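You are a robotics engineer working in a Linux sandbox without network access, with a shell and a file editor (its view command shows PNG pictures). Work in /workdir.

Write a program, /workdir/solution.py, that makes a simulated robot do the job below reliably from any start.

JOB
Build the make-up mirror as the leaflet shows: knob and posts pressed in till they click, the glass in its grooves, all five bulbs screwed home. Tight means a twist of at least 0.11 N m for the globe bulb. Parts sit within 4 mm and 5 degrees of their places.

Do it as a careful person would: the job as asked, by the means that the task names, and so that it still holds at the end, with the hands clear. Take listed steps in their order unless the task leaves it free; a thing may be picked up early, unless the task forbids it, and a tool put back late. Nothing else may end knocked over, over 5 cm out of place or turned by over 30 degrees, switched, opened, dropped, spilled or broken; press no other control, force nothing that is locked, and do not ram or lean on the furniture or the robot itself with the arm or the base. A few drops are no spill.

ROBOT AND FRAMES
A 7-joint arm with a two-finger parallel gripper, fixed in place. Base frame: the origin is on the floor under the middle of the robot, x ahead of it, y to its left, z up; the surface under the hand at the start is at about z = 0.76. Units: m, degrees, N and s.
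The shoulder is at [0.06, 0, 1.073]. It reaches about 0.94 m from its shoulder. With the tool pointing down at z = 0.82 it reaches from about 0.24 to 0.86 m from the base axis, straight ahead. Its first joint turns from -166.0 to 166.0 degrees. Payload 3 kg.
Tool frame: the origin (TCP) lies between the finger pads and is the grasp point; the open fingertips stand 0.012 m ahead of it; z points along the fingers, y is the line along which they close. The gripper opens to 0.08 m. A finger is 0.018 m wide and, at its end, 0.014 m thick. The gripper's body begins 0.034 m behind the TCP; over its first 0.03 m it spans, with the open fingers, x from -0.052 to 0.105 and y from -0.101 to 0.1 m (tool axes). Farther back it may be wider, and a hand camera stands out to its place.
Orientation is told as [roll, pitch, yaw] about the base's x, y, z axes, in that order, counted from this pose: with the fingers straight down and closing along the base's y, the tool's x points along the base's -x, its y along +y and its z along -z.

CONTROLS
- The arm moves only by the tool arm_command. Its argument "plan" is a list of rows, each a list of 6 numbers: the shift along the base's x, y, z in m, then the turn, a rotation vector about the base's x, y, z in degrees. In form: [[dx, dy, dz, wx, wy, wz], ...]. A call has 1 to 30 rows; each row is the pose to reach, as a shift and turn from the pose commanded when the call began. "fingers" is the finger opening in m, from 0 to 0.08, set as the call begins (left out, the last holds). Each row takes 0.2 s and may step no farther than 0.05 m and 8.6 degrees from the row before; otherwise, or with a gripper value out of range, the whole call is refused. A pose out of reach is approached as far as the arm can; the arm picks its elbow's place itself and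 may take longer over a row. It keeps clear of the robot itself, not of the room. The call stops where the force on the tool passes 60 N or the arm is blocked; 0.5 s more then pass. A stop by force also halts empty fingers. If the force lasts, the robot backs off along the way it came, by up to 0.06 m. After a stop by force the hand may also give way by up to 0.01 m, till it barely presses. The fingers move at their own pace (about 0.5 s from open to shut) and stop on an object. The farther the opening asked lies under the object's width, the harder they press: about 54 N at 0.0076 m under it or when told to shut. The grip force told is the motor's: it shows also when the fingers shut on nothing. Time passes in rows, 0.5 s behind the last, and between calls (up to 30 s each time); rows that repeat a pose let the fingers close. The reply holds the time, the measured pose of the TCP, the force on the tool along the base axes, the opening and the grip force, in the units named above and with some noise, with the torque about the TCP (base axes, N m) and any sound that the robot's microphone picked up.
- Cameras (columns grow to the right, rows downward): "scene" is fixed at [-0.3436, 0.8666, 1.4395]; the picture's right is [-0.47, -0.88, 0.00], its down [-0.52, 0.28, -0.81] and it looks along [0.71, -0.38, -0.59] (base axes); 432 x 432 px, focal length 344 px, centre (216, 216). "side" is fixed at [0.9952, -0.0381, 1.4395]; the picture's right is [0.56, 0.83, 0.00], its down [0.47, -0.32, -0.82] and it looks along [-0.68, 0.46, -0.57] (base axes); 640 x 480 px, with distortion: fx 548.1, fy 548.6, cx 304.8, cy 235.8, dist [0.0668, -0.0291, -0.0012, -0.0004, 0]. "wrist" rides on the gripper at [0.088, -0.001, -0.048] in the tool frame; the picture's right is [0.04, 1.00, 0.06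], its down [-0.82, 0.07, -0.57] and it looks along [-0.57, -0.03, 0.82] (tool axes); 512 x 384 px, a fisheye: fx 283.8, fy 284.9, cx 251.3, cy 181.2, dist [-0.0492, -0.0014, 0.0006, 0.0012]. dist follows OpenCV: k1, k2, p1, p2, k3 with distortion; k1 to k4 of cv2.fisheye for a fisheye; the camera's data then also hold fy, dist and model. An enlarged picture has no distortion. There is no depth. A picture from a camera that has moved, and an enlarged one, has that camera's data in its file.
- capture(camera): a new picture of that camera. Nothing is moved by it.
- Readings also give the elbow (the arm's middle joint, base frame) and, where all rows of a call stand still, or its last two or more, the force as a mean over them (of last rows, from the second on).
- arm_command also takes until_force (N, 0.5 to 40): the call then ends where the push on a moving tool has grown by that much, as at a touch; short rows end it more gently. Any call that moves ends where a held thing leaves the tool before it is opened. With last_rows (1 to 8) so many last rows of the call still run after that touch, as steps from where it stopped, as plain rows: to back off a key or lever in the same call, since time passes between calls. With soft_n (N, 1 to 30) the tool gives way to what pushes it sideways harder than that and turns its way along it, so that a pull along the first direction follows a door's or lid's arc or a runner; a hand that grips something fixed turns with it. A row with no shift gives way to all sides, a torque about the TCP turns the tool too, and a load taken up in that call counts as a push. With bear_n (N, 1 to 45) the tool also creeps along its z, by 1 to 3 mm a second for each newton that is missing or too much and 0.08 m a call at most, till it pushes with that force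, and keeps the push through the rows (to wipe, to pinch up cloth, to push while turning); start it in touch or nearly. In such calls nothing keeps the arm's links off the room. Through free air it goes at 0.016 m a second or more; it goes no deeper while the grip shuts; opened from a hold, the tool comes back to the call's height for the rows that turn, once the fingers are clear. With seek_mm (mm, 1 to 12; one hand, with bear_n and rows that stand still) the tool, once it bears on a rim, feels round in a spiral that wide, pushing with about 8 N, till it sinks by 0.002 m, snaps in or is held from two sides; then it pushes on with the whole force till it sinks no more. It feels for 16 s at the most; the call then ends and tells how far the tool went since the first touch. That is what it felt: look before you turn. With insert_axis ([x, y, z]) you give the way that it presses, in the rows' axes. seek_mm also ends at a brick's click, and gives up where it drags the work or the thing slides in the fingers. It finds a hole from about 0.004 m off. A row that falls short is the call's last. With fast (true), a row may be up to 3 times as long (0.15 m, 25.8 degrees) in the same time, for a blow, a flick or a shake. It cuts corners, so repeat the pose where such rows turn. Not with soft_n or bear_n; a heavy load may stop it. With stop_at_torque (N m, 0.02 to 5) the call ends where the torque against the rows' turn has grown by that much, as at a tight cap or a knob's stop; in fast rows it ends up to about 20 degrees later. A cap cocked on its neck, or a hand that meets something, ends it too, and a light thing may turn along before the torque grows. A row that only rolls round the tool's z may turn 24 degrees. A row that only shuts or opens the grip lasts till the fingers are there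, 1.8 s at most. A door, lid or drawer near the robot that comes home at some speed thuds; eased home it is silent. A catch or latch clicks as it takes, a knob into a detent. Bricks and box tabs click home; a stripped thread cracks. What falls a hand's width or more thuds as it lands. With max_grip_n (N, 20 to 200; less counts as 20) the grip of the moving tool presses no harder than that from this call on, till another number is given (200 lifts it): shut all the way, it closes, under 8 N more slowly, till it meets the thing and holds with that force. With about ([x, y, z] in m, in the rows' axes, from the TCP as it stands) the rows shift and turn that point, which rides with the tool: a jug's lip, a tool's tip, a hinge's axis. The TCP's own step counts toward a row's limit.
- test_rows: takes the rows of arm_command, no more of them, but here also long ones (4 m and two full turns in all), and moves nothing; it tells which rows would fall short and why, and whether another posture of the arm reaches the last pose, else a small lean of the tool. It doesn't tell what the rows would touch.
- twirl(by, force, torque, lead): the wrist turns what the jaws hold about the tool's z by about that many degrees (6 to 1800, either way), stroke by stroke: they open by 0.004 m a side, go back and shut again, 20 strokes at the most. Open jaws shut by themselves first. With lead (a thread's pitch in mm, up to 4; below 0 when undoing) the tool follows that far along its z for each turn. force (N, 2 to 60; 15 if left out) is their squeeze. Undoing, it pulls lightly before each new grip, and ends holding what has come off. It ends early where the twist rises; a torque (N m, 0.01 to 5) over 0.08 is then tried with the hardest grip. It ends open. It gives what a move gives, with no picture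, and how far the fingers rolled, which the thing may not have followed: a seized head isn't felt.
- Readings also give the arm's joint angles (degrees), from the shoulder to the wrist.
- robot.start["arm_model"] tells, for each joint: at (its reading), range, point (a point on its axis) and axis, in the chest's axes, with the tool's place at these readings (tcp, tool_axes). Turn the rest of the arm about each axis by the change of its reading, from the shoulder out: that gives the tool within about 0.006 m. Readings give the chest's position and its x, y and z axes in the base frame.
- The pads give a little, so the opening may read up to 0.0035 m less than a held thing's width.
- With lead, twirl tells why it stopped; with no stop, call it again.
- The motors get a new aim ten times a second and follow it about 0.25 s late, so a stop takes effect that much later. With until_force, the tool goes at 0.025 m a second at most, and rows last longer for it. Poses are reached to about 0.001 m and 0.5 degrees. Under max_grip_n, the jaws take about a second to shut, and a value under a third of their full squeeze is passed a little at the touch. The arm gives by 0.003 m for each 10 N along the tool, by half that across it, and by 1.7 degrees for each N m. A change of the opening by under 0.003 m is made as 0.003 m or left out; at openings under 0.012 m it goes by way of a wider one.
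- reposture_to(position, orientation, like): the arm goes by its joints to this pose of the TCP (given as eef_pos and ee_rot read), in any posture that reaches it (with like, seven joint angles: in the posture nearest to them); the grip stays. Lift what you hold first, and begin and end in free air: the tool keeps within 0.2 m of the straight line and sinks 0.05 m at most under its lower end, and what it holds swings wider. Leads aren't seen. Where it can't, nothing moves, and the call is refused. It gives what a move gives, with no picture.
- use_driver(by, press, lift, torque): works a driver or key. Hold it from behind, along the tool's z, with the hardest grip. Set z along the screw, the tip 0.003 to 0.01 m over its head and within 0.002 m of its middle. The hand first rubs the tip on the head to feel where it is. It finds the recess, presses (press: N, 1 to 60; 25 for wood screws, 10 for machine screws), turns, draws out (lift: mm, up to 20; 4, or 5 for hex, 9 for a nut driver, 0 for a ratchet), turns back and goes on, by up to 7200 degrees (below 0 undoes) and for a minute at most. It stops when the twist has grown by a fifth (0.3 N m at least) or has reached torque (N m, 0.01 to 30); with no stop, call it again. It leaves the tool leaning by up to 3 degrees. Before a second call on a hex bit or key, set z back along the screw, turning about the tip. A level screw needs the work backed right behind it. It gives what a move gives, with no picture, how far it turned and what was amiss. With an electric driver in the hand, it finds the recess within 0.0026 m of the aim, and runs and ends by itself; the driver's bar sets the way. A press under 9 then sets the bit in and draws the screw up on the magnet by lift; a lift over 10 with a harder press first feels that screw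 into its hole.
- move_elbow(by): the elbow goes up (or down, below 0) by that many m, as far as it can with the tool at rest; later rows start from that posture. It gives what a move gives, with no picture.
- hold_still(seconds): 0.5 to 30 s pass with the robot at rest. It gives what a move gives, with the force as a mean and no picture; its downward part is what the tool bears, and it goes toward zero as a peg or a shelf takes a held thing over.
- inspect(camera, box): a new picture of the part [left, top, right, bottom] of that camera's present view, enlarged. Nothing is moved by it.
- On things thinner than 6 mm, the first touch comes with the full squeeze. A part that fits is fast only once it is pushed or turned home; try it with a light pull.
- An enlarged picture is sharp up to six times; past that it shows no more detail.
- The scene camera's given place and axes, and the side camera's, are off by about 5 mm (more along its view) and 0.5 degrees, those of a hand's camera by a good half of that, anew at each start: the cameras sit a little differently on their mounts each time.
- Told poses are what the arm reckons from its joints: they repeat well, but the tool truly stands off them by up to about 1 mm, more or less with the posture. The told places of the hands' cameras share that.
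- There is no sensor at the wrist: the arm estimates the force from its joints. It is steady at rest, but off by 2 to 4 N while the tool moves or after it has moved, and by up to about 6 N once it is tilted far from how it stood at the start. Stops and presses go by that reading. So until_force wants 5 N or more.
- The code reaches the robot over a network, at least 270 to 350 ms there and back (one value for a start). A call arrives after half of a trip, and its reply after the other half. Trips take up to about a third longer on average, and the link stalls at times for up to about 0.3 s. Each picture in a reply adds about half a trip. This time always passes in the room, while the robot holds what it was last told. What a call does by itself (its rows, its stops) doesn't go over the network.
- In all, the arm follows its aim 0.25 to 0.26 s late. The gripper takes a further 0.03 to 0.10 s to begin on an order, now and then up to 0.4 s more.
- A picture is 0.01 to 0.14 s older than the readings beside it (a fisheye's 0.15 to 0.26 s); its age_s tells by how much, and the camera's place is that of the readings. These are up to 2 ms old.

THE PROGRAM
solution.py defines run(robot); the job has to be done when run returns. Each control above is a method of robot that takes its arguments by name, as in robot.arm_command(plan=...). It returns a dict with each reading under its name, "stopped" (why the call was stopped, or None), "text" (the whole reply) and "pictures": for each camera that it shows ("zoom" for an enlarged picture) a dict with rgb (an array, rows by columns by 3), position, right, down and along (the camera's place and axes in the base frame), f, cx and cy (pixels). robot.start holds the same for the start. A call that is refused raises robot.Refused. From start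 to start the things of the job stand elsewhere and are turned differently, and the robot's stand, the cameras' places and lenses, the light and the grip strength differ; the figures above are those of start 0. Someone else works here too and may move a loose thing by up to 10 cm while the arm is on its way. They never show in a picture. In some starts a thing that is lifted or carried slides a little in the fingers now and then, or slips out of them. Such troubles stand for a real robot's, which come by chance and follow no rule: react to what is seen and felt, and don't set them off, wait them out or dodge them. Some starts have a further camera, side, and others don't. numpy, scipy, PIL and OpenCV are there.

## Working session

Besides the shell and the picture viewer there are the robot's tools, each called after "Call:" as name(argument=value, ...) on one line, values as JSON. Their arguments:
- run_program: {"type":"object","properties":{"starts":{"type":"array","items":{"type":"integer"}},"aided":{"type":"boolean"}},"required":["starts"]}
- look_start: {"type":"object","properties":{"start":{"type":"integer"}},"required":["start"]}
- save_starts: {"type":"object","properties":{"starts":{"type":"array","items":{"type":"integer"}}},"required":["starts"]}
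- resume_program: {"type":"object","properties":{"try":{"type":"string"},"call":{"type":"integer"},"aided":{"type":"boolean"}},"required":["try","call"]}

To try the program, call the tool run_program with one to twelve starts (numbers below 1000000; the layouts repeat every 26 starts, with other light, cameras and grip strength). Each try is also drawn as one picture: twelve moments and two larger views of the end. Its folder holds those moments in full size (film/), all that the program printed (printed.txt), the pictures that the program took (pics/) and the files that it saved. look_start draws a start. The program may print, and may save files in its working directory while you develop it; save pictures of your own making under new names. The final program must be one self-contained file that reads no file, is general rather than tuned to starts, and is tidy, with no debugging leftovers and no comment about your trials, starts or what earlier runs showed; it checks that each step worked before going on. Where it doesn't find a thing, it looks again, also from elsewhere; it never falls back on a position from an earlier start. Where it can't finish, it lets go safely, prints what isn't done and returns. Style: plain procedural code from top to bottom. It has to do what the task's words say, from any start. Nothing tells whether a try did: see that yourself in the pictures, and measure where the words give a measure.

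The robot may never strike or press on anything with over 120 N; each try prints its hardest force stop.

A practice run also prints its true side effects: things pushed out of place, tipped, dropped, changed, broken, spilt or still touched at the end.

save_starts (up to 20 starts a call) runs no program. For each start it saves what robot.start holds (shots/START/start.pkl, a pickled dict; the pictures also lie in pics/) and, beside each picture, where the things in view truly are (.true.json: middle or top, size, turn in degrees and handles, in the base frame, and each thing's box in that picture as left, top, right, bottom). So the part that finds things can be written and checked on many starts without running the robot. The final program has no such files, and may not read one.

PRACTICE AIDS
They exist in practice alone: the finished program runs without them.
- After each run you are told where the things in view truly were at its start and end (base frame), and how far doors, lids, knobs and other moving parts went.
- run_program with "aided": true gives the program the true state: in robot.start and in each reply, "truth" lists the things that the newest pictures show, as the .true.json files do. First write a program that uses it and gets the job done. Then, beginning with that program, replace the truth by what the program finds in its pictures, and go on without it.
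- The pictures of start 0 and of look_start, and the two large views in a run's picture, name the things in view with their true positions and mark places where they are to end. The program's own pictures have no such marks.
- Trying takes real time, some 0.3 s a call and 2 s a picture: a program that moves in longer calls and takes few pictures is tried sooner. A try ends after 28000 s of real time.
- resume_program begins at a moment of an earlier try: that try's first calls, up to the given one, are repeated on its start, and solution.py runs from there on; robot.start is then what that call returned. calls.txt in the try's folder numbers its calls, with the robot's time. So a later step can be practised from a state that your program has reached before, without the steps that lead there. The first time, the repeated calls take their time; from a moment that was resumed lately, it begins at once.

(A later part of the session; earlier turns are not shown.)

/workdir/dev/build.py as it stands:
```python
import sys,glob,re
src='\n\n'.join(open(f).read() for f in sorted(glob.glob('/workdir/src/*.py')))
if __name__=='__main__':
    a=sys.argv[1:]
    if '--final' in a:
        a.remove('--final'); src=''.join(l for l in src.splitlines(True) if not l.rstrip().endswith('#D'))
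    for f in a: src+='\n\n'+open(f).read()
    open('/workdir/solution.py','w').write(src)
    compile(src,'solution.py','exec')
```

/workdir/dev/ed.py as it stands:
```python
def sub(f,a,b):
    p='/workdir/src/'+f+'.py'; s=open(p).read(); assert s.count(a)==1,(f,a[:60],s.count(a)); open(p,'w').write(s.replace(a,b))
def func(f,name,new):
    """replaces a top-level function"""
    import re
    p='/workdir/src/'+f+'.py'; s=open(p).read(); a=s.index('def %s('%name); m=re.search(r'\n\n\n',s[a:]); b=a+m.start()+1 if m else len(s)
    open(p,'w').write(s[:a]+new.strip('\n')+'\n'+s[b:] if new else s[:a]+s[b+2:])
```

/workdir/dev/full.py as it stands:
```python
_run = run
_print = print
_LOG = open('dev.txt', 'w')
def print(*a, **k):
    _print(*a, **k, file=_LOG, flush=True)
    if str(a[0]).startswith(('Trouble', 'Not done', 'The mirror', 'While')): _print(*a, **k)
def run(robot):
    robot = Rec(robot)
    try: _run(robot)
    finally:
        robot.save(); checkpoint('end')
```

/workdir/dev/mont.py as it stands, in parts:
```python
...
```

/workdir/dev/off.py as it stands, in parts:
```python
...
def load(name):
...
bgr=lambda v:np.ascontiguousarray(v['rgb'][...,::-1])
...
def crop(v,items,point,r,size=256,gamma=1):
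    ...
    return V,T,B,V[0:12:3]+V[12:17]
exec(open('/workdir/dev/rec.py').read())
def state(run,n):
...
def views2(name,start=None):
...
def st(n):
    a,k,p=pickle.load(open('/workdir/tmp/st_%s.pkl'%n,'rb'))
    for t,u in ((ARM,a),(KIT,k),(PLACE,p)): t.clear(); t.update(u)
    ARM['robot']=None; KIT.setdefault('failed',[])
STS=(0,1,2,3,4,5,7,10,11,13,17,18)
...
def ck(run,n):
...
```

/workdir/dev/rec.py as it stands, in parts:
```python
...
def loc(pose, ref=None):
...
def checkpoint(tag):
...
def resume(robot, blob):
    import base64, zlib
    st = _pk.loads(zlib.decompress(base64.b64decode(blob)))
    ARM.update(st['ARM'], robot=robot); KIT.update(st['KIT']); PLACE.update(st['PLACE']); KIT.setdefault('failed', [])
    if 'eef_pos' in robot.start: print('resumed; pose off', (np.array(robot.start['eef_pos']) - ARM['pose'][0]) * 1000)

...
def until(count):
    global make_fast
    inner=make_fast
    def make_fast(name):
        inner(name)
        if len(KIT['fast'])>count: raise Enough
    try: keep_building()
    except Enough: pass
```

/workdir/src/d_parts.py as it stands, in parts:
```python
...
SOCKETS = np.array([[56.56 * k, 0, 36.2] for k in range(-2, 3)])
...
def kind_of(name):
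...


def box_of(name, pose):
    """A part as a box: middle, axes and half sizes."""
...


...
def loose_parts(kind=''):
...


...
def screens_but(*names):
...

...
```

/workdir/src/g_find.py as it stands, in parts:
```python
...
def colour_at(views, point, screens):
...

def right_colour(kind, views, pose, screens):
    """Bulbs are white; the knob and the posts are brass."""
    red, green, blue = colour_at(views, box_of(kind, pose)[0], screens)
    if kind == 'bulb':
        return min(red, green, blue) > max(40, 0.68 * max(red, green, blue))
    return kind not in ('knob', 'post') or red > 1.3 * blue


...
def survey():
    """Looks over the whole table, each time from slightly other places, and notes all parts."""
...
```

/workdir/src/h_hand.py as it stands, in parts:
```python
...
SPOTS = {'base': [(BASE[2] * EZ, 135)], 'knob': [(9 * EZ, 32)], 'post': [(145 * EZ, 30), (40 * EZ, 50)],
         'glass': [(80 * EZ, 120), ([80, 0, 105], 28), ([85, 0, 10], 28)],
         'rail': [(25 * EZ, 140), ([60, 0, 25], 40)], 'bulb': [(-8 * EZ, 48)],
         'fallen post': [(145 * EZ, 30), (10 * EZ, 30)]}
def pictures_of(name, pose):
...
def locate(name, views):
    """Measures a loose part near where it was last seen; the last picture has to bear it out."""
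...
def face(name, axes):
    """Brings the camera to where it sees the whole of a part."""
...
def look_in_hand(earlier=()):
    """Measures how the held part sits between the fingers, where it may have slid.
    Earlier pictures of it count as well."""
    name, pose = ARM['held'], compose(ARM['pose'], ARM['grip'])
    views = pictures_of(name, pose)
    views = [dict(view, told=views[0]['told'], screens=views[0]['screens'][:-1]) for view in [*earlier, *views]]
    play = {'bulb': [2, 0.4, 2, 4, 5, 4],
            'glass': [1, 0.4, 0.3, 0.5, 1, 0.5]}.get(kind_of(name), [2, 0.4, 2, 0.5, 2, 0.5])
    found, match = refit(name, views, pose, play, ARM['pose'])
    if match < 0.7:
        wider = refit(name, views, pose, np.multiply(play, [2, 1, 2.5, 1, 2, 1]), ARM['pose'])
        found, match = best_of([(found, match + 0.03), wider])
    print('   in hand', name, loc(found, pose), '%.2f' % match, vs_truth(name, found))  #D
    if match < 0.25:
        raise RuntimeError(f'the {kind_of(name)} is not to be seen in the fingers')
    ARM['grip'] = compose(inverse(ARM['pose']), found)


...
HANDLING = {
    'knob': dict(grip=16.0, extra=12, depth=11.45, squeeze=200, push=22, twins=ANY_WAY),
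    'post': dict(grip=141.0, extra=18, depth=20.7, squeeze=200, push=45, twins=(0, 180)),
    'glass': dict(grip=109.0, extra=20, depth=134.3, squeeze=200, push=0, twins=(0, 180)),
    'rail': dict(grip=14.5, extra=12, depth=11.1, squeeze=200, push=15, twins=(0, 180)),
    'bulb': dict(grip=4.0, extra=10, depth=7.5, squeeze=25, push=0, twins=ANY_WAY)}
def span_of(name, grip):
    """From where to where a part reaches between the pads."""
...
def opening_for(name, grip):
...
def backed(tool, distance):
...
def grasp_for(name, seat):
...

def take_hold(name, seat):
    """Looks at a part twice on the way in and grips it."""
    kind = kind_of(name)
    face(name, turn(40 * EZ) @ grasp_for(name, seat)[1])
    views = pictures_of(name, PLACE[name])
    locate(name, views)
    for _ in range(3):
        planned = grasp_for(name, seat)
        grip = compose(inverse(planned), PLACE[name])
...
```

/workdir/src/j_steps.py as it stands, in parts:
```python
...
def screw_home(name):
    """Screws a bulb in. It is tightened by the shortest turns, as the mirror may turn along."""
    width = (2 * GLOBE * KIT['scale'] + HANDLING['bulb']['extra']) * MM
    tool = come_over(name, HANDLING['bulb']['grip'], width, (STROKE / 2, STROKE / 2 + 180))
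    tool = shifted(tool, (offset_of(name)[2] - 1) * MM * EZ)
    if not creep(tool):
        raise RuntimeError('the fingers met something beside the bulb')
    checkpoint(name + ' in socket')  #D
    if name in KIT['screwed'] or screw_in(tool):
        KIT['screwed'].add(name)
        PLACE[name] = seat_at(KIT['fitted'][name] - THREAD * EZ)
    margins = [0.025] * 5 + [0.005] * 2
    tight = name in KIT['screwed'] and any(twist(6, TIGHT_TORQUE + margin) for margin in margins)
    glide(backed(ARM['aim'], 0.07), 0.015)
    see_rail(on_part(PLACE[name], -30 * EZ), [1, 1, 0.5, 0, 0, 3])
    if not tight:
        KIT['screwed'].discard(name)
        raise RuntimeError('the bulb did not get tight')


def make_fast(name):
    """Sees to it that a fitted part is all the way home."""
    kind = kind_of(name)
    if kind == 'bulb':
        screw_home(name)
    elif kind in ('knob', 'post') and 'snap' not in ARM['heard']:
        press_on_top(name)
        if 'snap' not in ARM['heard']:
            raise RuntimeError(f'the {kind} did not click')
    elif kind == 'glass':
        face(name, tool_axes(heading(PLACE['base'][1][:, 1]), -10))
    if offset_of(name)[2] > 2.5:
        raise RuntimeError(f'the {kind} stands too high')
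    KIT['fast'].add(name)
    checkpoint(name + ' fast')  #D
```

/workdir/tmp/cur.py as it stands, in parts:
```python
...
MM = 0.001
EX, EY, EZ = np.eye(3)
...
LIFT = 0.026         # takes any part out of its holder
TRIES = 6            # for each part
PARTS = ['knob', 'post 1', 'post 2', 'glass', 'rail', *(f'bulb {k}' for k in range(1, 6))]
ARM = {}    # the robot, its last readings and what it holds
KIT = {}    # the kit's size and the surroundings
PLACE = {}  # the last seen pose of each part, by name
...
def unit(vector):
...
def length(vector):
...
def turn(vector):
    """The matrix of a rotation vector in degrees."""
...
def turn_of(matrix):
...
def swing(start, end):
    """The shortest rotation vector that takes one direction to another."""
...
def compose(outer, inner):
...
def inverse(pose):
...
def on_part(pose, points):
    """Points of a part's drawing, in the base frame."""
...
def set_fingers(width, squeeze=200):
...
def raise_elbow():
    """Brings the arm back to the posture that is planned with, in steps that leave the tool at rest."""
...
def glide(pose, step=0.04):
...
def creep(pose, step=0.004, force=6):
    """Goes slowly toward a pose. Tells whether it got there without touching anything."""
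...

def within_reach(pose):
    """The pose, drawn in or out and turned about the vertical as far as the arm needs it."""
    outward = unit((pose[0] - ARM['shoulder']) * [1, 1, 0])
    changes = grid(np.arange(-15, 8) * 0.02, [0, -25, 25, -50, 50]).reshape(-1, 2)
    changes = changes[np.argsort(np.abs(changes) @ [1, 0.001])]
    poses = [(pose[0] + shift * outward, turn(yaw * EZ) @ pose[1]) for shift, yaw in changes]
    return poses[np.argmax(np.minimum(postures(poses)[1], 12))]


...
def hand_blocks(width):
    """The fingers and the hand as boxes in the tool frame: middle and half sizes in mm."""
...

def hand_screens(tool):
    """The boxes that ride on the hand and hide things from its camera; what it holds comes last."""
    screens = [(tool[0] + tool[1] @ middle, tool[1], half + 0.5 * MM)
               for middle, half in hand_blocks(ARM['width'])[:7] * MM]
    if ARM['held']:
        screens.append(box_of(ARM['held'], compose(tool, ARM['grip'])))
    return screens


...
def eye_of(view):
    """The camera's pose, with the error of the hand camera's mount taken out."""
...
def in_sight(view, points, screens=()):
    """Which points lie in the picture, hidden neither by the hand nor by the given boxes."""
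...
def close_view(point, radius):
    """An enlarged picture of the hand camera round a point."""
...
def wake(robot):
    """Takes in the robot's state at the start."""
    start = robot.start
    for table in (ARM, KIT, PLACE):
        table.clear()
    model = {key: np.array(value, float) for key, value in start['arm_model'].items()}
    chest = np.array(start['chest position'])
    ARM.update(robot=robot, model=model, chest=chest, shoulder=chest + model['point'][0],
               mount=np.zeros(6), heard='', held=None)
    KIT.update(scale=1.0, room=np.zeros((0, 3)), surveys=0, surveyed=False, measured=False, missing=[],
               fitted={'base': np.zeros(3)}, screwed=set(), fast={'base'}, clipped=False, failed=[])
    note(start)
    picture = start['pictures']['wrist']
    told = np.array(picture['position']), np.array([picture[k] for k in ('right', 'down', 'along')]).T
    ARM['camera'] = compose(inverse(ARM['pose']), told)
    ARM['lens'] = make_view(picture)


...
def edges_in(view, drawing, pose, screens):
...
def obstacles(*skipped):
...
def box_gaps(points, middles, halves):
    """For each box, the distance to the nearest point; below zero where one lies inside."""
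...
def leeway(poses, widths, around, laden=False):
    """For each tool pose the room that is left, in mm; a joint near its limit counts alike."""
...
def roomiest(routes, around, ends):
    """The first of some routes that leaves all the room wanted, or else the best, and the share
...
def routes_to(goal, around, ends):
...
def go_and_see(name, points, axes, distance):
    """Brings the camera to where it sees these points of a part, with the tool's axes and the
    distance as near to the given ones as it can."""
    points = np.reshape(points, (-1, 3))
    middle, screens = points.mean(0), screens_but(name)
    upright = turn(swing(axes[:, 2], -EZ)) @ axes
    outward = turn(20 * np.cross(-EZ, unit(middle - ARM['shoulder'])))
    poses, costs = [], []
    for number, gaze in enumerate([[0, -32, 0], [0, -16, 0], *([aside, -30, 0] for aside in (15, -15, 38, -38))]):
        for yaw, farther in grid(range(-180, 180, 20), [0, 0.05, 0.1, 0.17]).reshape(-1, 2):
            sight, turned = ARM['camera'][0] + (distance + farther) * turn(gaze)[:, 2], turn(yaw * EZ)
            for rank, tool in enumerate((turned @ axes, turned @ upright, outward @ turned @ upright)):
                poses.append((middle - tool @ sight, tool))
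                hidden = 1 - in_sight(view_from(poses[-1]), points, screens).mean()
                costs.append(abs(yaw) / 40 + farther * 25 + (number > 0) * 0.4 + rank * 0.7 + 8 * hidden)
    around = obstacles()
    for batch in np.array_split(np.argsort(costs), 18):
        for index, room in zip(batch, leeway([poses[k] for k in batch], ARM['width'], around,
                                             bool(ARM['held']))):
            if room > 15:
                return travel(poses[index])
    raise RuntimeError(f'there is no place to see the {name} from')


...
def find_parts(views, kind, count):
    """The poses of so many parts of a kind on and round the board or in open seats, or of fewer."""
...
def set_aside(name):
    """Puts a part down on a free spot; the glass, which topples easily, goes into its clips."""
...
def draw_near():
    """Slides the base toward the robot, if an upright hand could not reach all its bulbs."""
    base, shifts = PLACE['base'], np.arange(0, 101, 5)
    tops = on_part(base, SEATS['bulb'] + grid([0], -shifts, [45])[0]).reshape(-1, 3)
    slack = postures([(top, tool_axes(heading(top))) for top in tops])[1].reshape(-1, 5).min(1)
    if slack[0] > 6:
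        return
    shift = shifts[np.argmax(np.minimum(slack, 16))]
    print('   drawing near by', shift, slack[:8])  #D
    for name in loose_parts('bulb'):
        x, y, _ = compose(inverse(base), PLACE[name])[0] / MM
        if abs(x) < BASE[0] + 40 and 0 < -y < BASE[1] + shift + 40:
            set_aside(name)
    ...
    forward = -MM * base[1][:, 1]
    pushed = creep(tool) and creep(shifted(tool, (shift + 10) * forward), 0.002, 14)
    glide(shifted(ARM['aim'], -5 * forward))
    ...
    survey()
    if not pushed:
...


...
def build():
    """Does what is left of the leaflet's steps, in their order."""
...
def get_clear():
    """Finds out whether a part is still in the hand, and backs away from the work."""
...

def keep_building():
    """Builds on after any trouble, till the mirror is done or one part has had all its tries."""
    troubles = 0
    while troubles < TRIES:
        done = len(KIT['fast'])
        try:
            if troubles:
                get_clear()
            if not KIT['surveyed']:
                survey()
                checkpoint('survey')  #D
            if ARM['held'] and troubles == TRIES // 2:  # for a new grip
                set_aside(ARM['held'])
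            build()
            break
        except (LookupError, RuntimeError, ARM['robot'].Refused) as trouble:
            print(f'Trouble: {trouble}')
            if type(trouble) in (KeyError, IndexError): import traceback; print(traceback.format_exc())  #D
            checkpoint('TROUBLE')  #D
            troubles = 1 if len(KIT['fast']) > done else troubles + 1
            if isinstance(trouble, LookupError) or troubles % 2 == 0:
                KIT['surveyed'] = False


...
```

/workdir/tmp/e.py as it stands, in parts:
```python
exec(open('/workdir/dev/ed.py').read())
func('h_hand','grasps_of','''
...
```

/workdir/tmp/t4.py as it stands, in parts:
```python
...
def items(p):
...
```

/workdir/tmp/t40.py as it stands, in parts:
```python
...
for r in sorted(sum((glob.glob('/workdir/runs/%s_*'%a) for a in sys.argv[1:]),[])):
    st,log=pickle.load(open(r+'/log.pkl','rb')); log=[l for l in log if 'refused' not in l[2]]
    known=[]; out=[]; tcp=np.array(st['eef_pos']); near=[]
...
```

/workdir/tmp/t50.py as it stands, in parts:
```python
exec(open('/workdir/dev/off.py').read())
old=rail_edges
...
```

View /workdir/tmp/m.png

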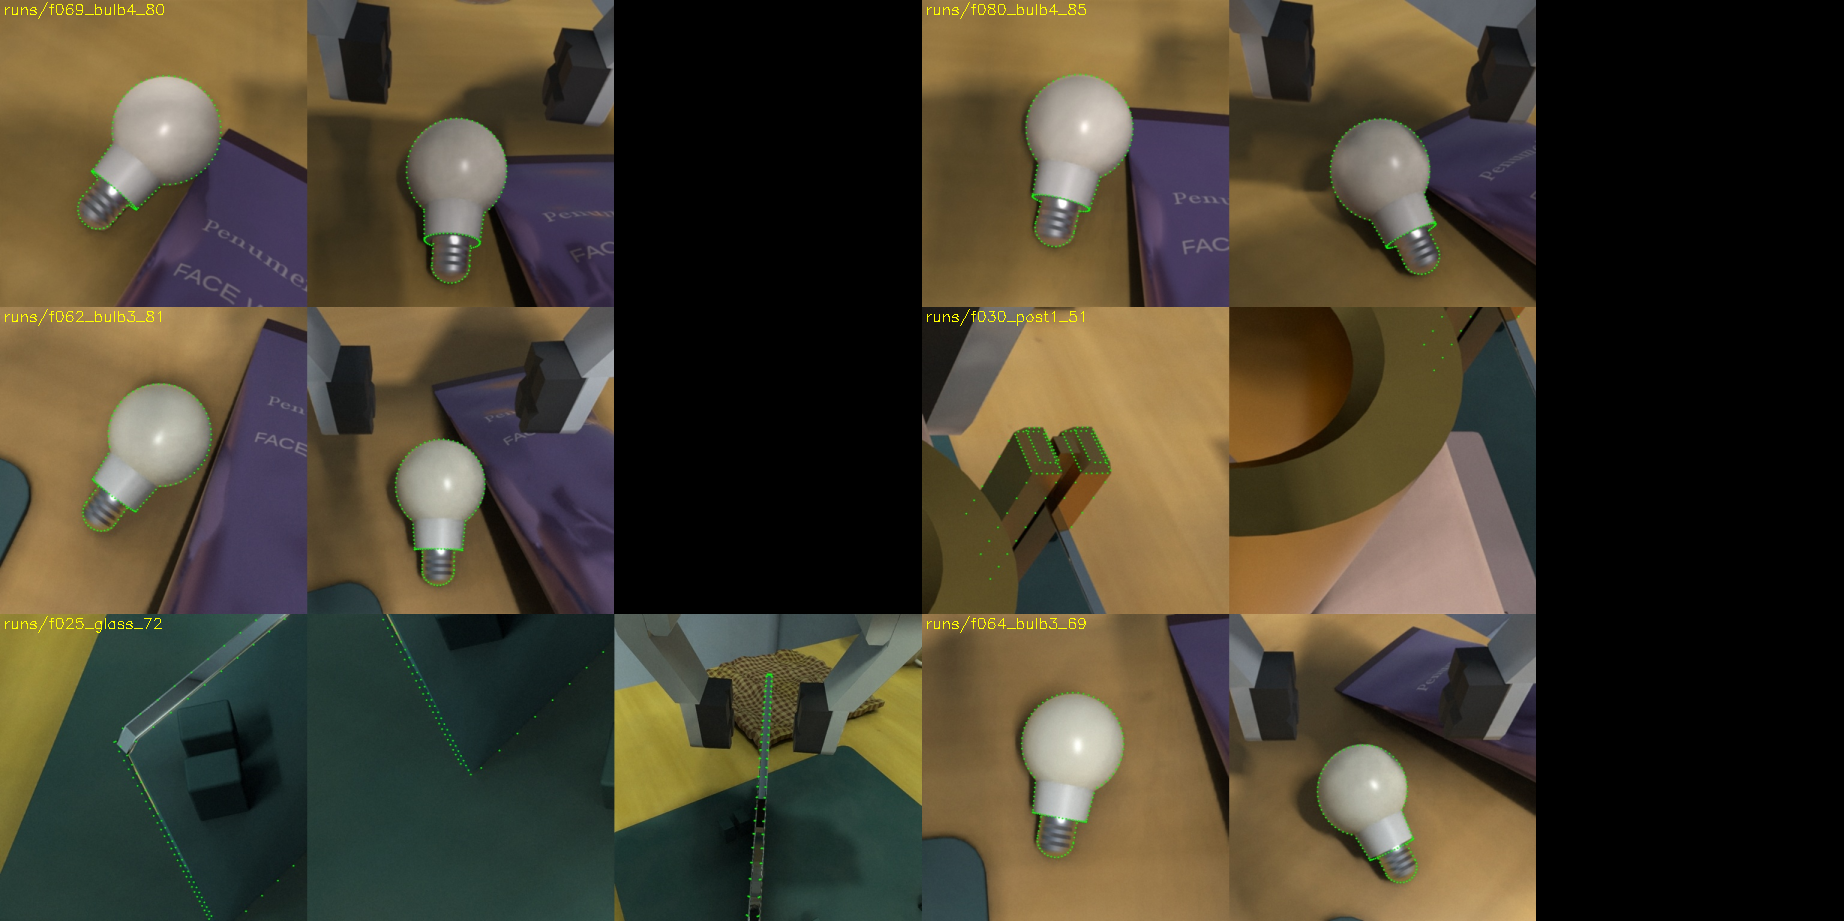

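```bash
cd /workdir && cat > tmp/t51.py <<'E'
exec(open('/workdir/dev/off.py').read())
for run,n in (('043_start68',640),('043_start73',631),('042_start48',649)):
    V=views2(run); ck(run,n); vs=[v for v in V if v['call']<=n][-17:]; vs=vs[0:12:3]+vs[12:]
    for name in loose_parts(): PLACE.pop(name)
    P=find_parts(vs,'bulb',4); print()
    ims=[]
    for p in P: print(loc(p), [int(in_sight(v,p[0],screens_but())) for v in vs],[len(edges_in(v,globe_edges,p,screens_but())[0]) for v in vs])
E
python tmp/t51.py
```

```text
b0.65 b0.64 b0.59 b0.39 /0.33 
(389.0 -3.6 16.8 | 25.1 89.2 -15.7) [1, 1, 1, 0, 0, 0, 1, 1, 1] [60, 60, 60, 0, 0, 0, 60, 60, 60]
(367.0 246.8 10.5 | -69.8 2.2 87.9) [1, 1, 1, 1, 0, 0, 1, 1, 1] [60, 60, 60, 43, 0, 0, 30, 60, 60]
(-40.8 50.5 2.8 | -19.3 -74.9 164.6) [0, 0, 0, 0, 0, 0, 0, 0, 0] [0, 0, 0, 0, 26, 29, 30, 30, 31]
(336.3 20.6 7.2 | -38.9 -79.3 153.6) [1, 1, 1, 0, 0, 0, 1, 1, 1] [60, 60, 60, 0, 0, 0, 60, 60, 60]
b0.63 b0.46 b0.36 b0.32 
(295.8 158.6 17.6 | -40.7 -56.4 147.0) [1, 1, 1, 1, 1, 1, 1, 1, 1] [60, 60, 60, 60, 31, 60, 60, 60, 60]
(-43.5 56.4 5.3 | -40.6 -75.3 152.2) [0, 0, 0, 0, 0, 1, 1, 1, 1] [0, 0, 0, 0, 28, 36, 37, 37, 21]
(314.5 121.1 10.2 | 49.0 76.1 -32.2) [1, 1, 1, 1, 1, 1, 1, 1, 1] [60, 60, 60, 60, 37, 60, 60, 60, 60]
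b0.54 b0.36 b0.35 
(268.2 198.6 10.6 | -41.1 -56.2 141.2) [1, 1, 1, 0, 1, 1, 1, 1, 1] [60, 60, 60, 0, 38, 60, 60, 60, 60]
(-171.1 63.8 19.8 | 51.9 -22.8 -113.3) [0, 1, 1, 1, 1, 1, 1, 1, 1] [1, 47, 60, 60, 60, 60, 60, 60, 44]
```

```bash
cd /workdir && python - <<'E'
exec(open('dev/ed.py').read())
func('f_move','travel','''
def travel(*goals):
    """Goes straight, or over the things in between, to the first of some poses in free air
    to which there is a clear way."""
    around = obstacles()
    for goal in goals:
        ends = [ARM['aim'], goal]
        ends = list(zip(ends, leeway(ends, ARM['width'], around, bool(ARM['held']))))
        stops, share = roomiest(routes_to(goal, around, ends), around, ends)
        if share < 0.8 or len(stops) > 4: print('   travel: share %.2f ends %.1f %.1f, %d stops' % (share, ends[0][1], ends[1][1], len(stops)))  #D
        if share >= 0:
            break
    else:
        raise RuntimeError('there is no clear way')
    raise_elbow()
    for stop in stops[1:]:
        if not glide(stop):
            raise RuntimeError(f"the arm did not get there ({ARM['stopped'] or 'out of reach'})")
        raise_elbow()
''')
sub('f_move','''    distance as near to the given ones as it can."""
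    points = np.reshape(points, (-1, 3))
''','''    distance as near to the given ones as it can. After each trouble it looks from another side."""
    points, axes = np.reshape(points, (-1, 3)), turn(25 * KIT['troubles'] * EZ) @ axes
''')
sub('f_move','''        for index, room in zip(batch, leeway([poses[k] for k in batch], ARM['width'], around,
                                             bool(ARM['held']))):
            if room > 15:
                return travel(poses[index])
''','''        room = leeway([poses[k] for k in batch], ARM['width'], around, bool(ARM['held']))
        if room.max() > 15:
            return travel(*(poses[k] for k in batch[room > 15][:12]))
''')
func('c_cam','hand_screens','''
def hand_screens(tool, laden=True):
    """The boxes that ride on the hand and hide things from its camera."""
    screens = [(tool[0] + tool[1] @ middle, tool[1], half + 0.5 * MM)
               for middle, half in hand_blocks(ARM['width'])[:7] * MM]
    if laden and ARM['held']:
        part = compose(tool, ARM['grip'])
        screens.append(box_of(ARM['held'], part))
        if ARM['held'] == 'rail':
            screens += [(middle, part[1], np.full(3, 10 * MM)) for middle in on_part(part, SOCKETS - 10 * EZ)]
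    return screens
''')
sub('h_hand',"""    views = [dict(view, told=views[0]['told'], screens=views[0]['screens'][:-1]) for view in [*earlier, *views]]
""","""    views = [dict(view, told=views[0]['told'], screens=hand_screens(ARM['pose'], laden=False))
             for view in [*earlier, *views]]
""")
sub('c_cam',"surveys=0, surveyed=False,","surveys=0, troubles=0, surveyed=False,")
func('k_run','keep_building','''
def keep_building():
    """Builds on after any trouble, till the mirror is done or one part has had all its tries."""
    while KIT['troubles'] < TRIES:
        try:
            if KIT['troubles']:
                get_clear()
            if not KIT['surveyed']:
                survey()
                checkpoint('survey')  #D
            if ARM['held'] and KIT['troubles'] % 3 == 0:  # for a new grip
                set_aside(ARM['held'])
            build()
            break
        except (LookupError, RuntimeError, ARM['robot'].Refused) as trouble:
            print(f'Trouble: {trouble}')
            if type(trouble) in (KeyError, IndexError): import traceback; print(traceback.format_exc())  #D
            KIT['troubles'] += 1
            if isinstance(trouble, LookupError) or KIT['troubles'] % 2 == 0:
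                KIT['surveyed'] = False
            checkpoint('TROUBLE')  #D
''')
sub('j_steps',"""    KIT['fast'].add(name)
""","""    KIT['fast'].add(name)
    KIT['troubles'] = 0
""")
sub('a_head',"TRIES = 6 ","TRIES = 8 ")
func('g_find','right_colour','''
def plausible(kind, views, pose, screens):
    """Bulbs are white and lie clear of the other parts; the knob and the posts are brass."""
    red, green, blue = colour_at(views, box_of(kind, pose)[0], screens)
    if kind != 'bulb':
        return kind not in ('knob', 'post') or red > 1.3 * blue
    gap = min(box_gaps((pose[0] - middle)[None] @ axes, [0], [half])[0] for middle, axes, half in screens)
    return gap > 12 * MM and min(red, green, blue) > max(40, 0.68 * max(red, green, blue))
''')
s=open('src/g_find.py').read().replace('right_colour','plausible'); open('src/g_find.py','w').write(s)
func('h_hand','take_hold','''
def line_up(name, seat):
    """Looks at a part from aside and from just short of its grasp, till the two agree.
    Gives the grasp."""
    kind = kind_of(name)
    face(name, turn(40 * EZ) @ grasp_for(name, seat)[1])
    views = pictures_of(name, PLACE[name])
    locate(name, views)
    for _ in range(3):
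        planned = grasp_for(name, seat)
        grip = compose(inverse(planned), PLACE[name])
        set_fingers(opening_for(name, grip))
        try:
            travel(backed(planned, 0.04))
        except RuntimeError:
            KIT['failed'].append(planned)
            raise
        views.append(close_view(planned[0], min(SPOTS[kind][0][1] * MM, 0.06)))
        locate(name, views)
        grasp = compose(PLACE[name], inverse(grip))
        if kind == 'bulb':
            turned = length(swing(planned[1] @ grip[1][:, 2], PLACE[name][1][:, 2]))
            grasp = PLACE[name][0] - planned[1] @ grip[0], planned[1]
        else:
            turned = length(turn_of(grasp[1] @ planned[1].T))
        if length(grasp[0] - planned[0]) < 2 * MM and turned < 6:
            break
    return grasp


def take_hold(name, seat):
    """Grips a part, and checks by the fingers' opening that they hold it."""
    kind, grasp = kind_of(name), line_up(name, seat)
    if not (edge_in(backed(grasp, 0.025)) and edge_in(grasp)):
        KIT['failed'].append(grasp)
        raise RuntimeError(f'the fingers met something beside the {kind}')
    set_fingers(0, HANDLING[kind]['squeeze'])
    width = np.ptp(span_of(name, compose(inverse(grasp), PLACE[name])))
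    print('   gripped %.1f of %.1f' % (ARM['width'] * 1000, width * 1000), 'off', (ARM['pose'][0] - grasp[0]) * 1000, ARM['force'])  #D
    if abs(ARM['width'] + MM - width) > max(3.5 * MM, 0.16 * width) or ARM['width'] < MM:
        raise RuntimeError(f'the fingers missed the {kind}')
    ARM.update(held=name, grip=compose(inverse(ARM['pose']), PLACE[name]), gripped=ARM['width'])
''')
sub('b_arm','''def within_reach(pose):''','''def edge_in(pose):
    """Creeps to a pose, and tries once more after a touch, as the force reading is noisy.
    Tells whether it got there."""
    return any(creep(pose) or length(ARM['pose'][0] - pose[0]) < 2 * MM for _ in range(2))


def within_reach(pose):''')
sub('j_steps',"    if not creep(tool):\n","    if not edge_in(tool):\n")
sub('i_room',"pushed = creep(tool) and","pushed = edge_in(tool) and")
for f in ('dev/off.py','dev/rec.py'):
    s=open(f).read().replace("KIT.setdefault('failed',[])","KIT.setdefault('failed',[]); KIT.setdefault('troubles',0)").replace("KIT.setdefault('failed', [])","KIT.setdefault('failed', []); KIT.setdefault('troubles',0)"); open(f,'w').write(s)
E
python tmp/t51.py 2>&1 | cut -c1-80; python dev/build.py dev/rec.py dev/full.py
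```

```text
b0.65 b0.64 b0.39 b0.33 
(389.0 -3.6 16.8 | 25.1 89.2 -15.7) [1, 1, 1, 0, 0, 0, 1, 1, 1] [60, 60, 60, 0, 
(367.0 246.8 10.5 | -69.8 2.2 87.9) [1, 1, 1, 1, 0, 0, 1, 1, 1] [60, 60, 60, 43,
(336.3 20.6 7.2 | -38.9 -79.3 153.6) [1, 1, 1, 0, 0, 0, 1, 1, 1] [60, 60, 60, 0,
b0.63 b0.36 b0.32 
(295.8 158.6 17.6 | -40.7 -56.4 147.0) [1, 1, 1, 1, 1, 1, 1, 1, 1] [60, 60, 60, 
(314.5 121.1 10.2 | 49.0 76.1 -32.2) [1, 1, 1, 1, 1, 1, 1, 1, 1] [60, 60, 60, 60
b0.54 b0.36 b0.35 
(268.2 198.6 10.6 | -41.1 -56.2 141.2) [1, 1, 1, 0, 1, 1, 1, 1, 1] [60, 60, 60, 
(-171.1 63.8 19.8 | 51.9 -22.8 -113.3) [0, 1, 1, 1, 1, 1, 1, 1, 1] [1, 47, 60, 6
```

```bash
cd /workdir && cat > tmp/t52.py <<'E'
import pickle,glob,cv2,numpy as np
ref=None; ims=[]; sift=cv2.SIFT_create(); bf=cv2.BFMatcher()
def pics(r):
    st,log=pickle.load(open(r+'/log.pkl','rb'))
    P=[cv2.imdecode(p['rgb'],1) for n,k,o in log[:45] for c,p in (o.get('pictures') or {}).items() if c=='wrist']
    return [cv2.resize(st['pictures']['scene']['rgb'],None,fx=3,fy=3,interpolation=cv2.INTER_CUBIC)]
R=sorted(glob.glob('runs/04[23]_*/log.pkl'))
base=pics('runs/042_start63')[0]; cv2.imwrite('tmp/ref.png',base[...,::-1])
quad=np.float32([[-10,222],[470,193],[585,440],[85,622]]); H0=cv2.getPerspectiveTransform(quad,np.float32([[0,0],[360,0],[360,250],[0,250]]))
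ref=cv2.warpPerspective(base,H0,(360,250)); mask=cv2.fillConvexPoly(np.zeros(base.shape[:2],np.uint8),quad.astype(int),255)
k0,d0=sift.detectAndCompute(base,mask)
for f in R:
    r=f[:-8]; im=pics(r)[0]; k,d=sift.detectAndCompute(im,None)
    m=[a for a,b in bf.knnMatch(d0,d,2) if a.distance<.8*b.distance]
    H,inl=cv2.findHomography(np.float32([k[a.trainIdx].pt for a in m]),np.float32([k0[a.queryIdx].pt for a in m]),cv2.RANSAC,4) if len(m)>6 else (None,None)
    o=cv2.warpPerspective(im,H0@H,(360,250)) if H is not None and inl.sum()>10 else cv2.resize(im,(360,250))
    o=np.ascontiguousarray(o[...,::-1]); cv2.putText(o,r[-2:],(320,20),0,.6,(0,0,255),2); ims.append(o)
while len(ims)%5: ims.append(ims[0]*0)
cv2.imwrite('tmp/m.png',np.vstack([np.hstack(ims[i:i+5]) for i in range(0,len(ims),5)]))
E
python tmp/t52.py
```

```text
(no output)
```

View /workdir/tmp/m.png

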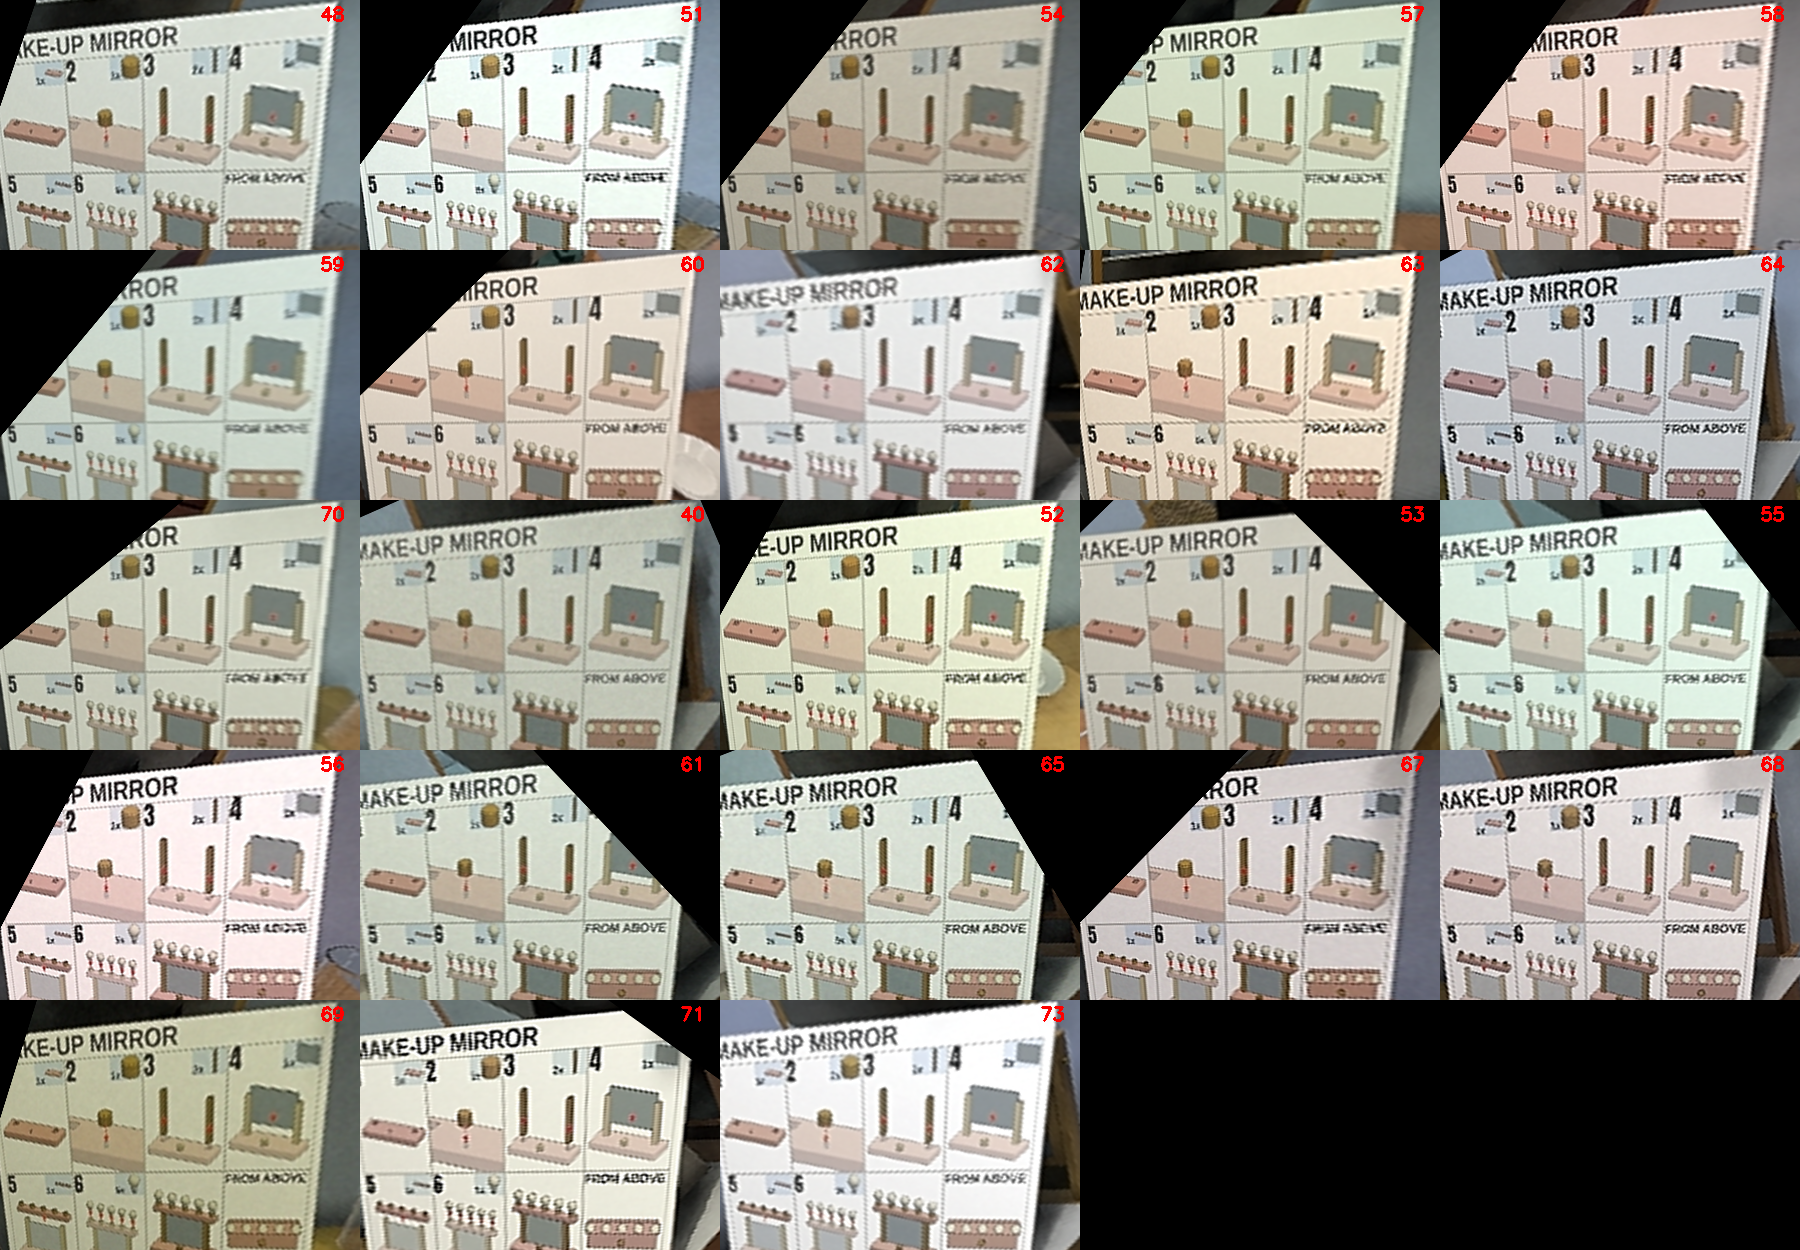

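```bash
cd /workdir && cat > tmp/t53.py <<'E'
exec(open('/workdir/dev/off.py').read())
run='043_start68'; V=views2(run); ims=[]
ck(run,640); vs=[v for v in V if v['call']<=640][-17:]
c=on_part(PLACE['glass'],70*EZ)
for v in (vs[3],vs[6],vs[9],vs[12],vs[16]): ims.append(crop(v,[],c,.17,380,.8))
ck(run,140)
allv=[v for v in V if 140<v['call']<260 and not v['model']]
for v in allv[:5]: ims.append(cv2.resize(bgr(v)[::-1,::-1],(380,380)))
g=on_part(PLACE['glass'],60*EZ); vs=[v for v in V if v['call']<=140 and v['on_hand'] and v['model'] and in_sight(v,g)]
side=lambda v:(unit(eye_of(v)[0]-g)@PLACE['glass'][1][:,1])
vs.sort(key=side); print([round(side(v),2) for v in vs])
for v in (vs[0],vs[2],vs[-3],vs[-1]): ims.append(crop(v,[],g,.13,380,.7))
s=[v for v in V if not v['on_hand']][0]; print(side(s)); ims.append(crop(s,[],g,.13,380,.7)[::-1,::-1])
cv2.imwrite('tmp/m.png',np.vstack([np.hstack(ims[i:i+5]) for i in range(0,15,5)]))
E
python tmp/t53.py
```

```text
[np.float64(-0.71), np.float64(-0.63), np.float64(-0.63), np.float64(-0.63), np.float64(-0.63), np.float64(-0.58), np.float64(-0.58), np.float64(-0.57), np.float64(-0.54), np.float64(-0.54), np.float64(-0.52), np.float64(-0.51), np.float64(-0.49), np.float64(-0.38), np.float64(0.19), np.float64(0.31), np.float64(0.33), np.float64(0.39), np.float64(0.41), np.float64(0.46), np.float64(0.47)]
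-0.3693485254350333
```

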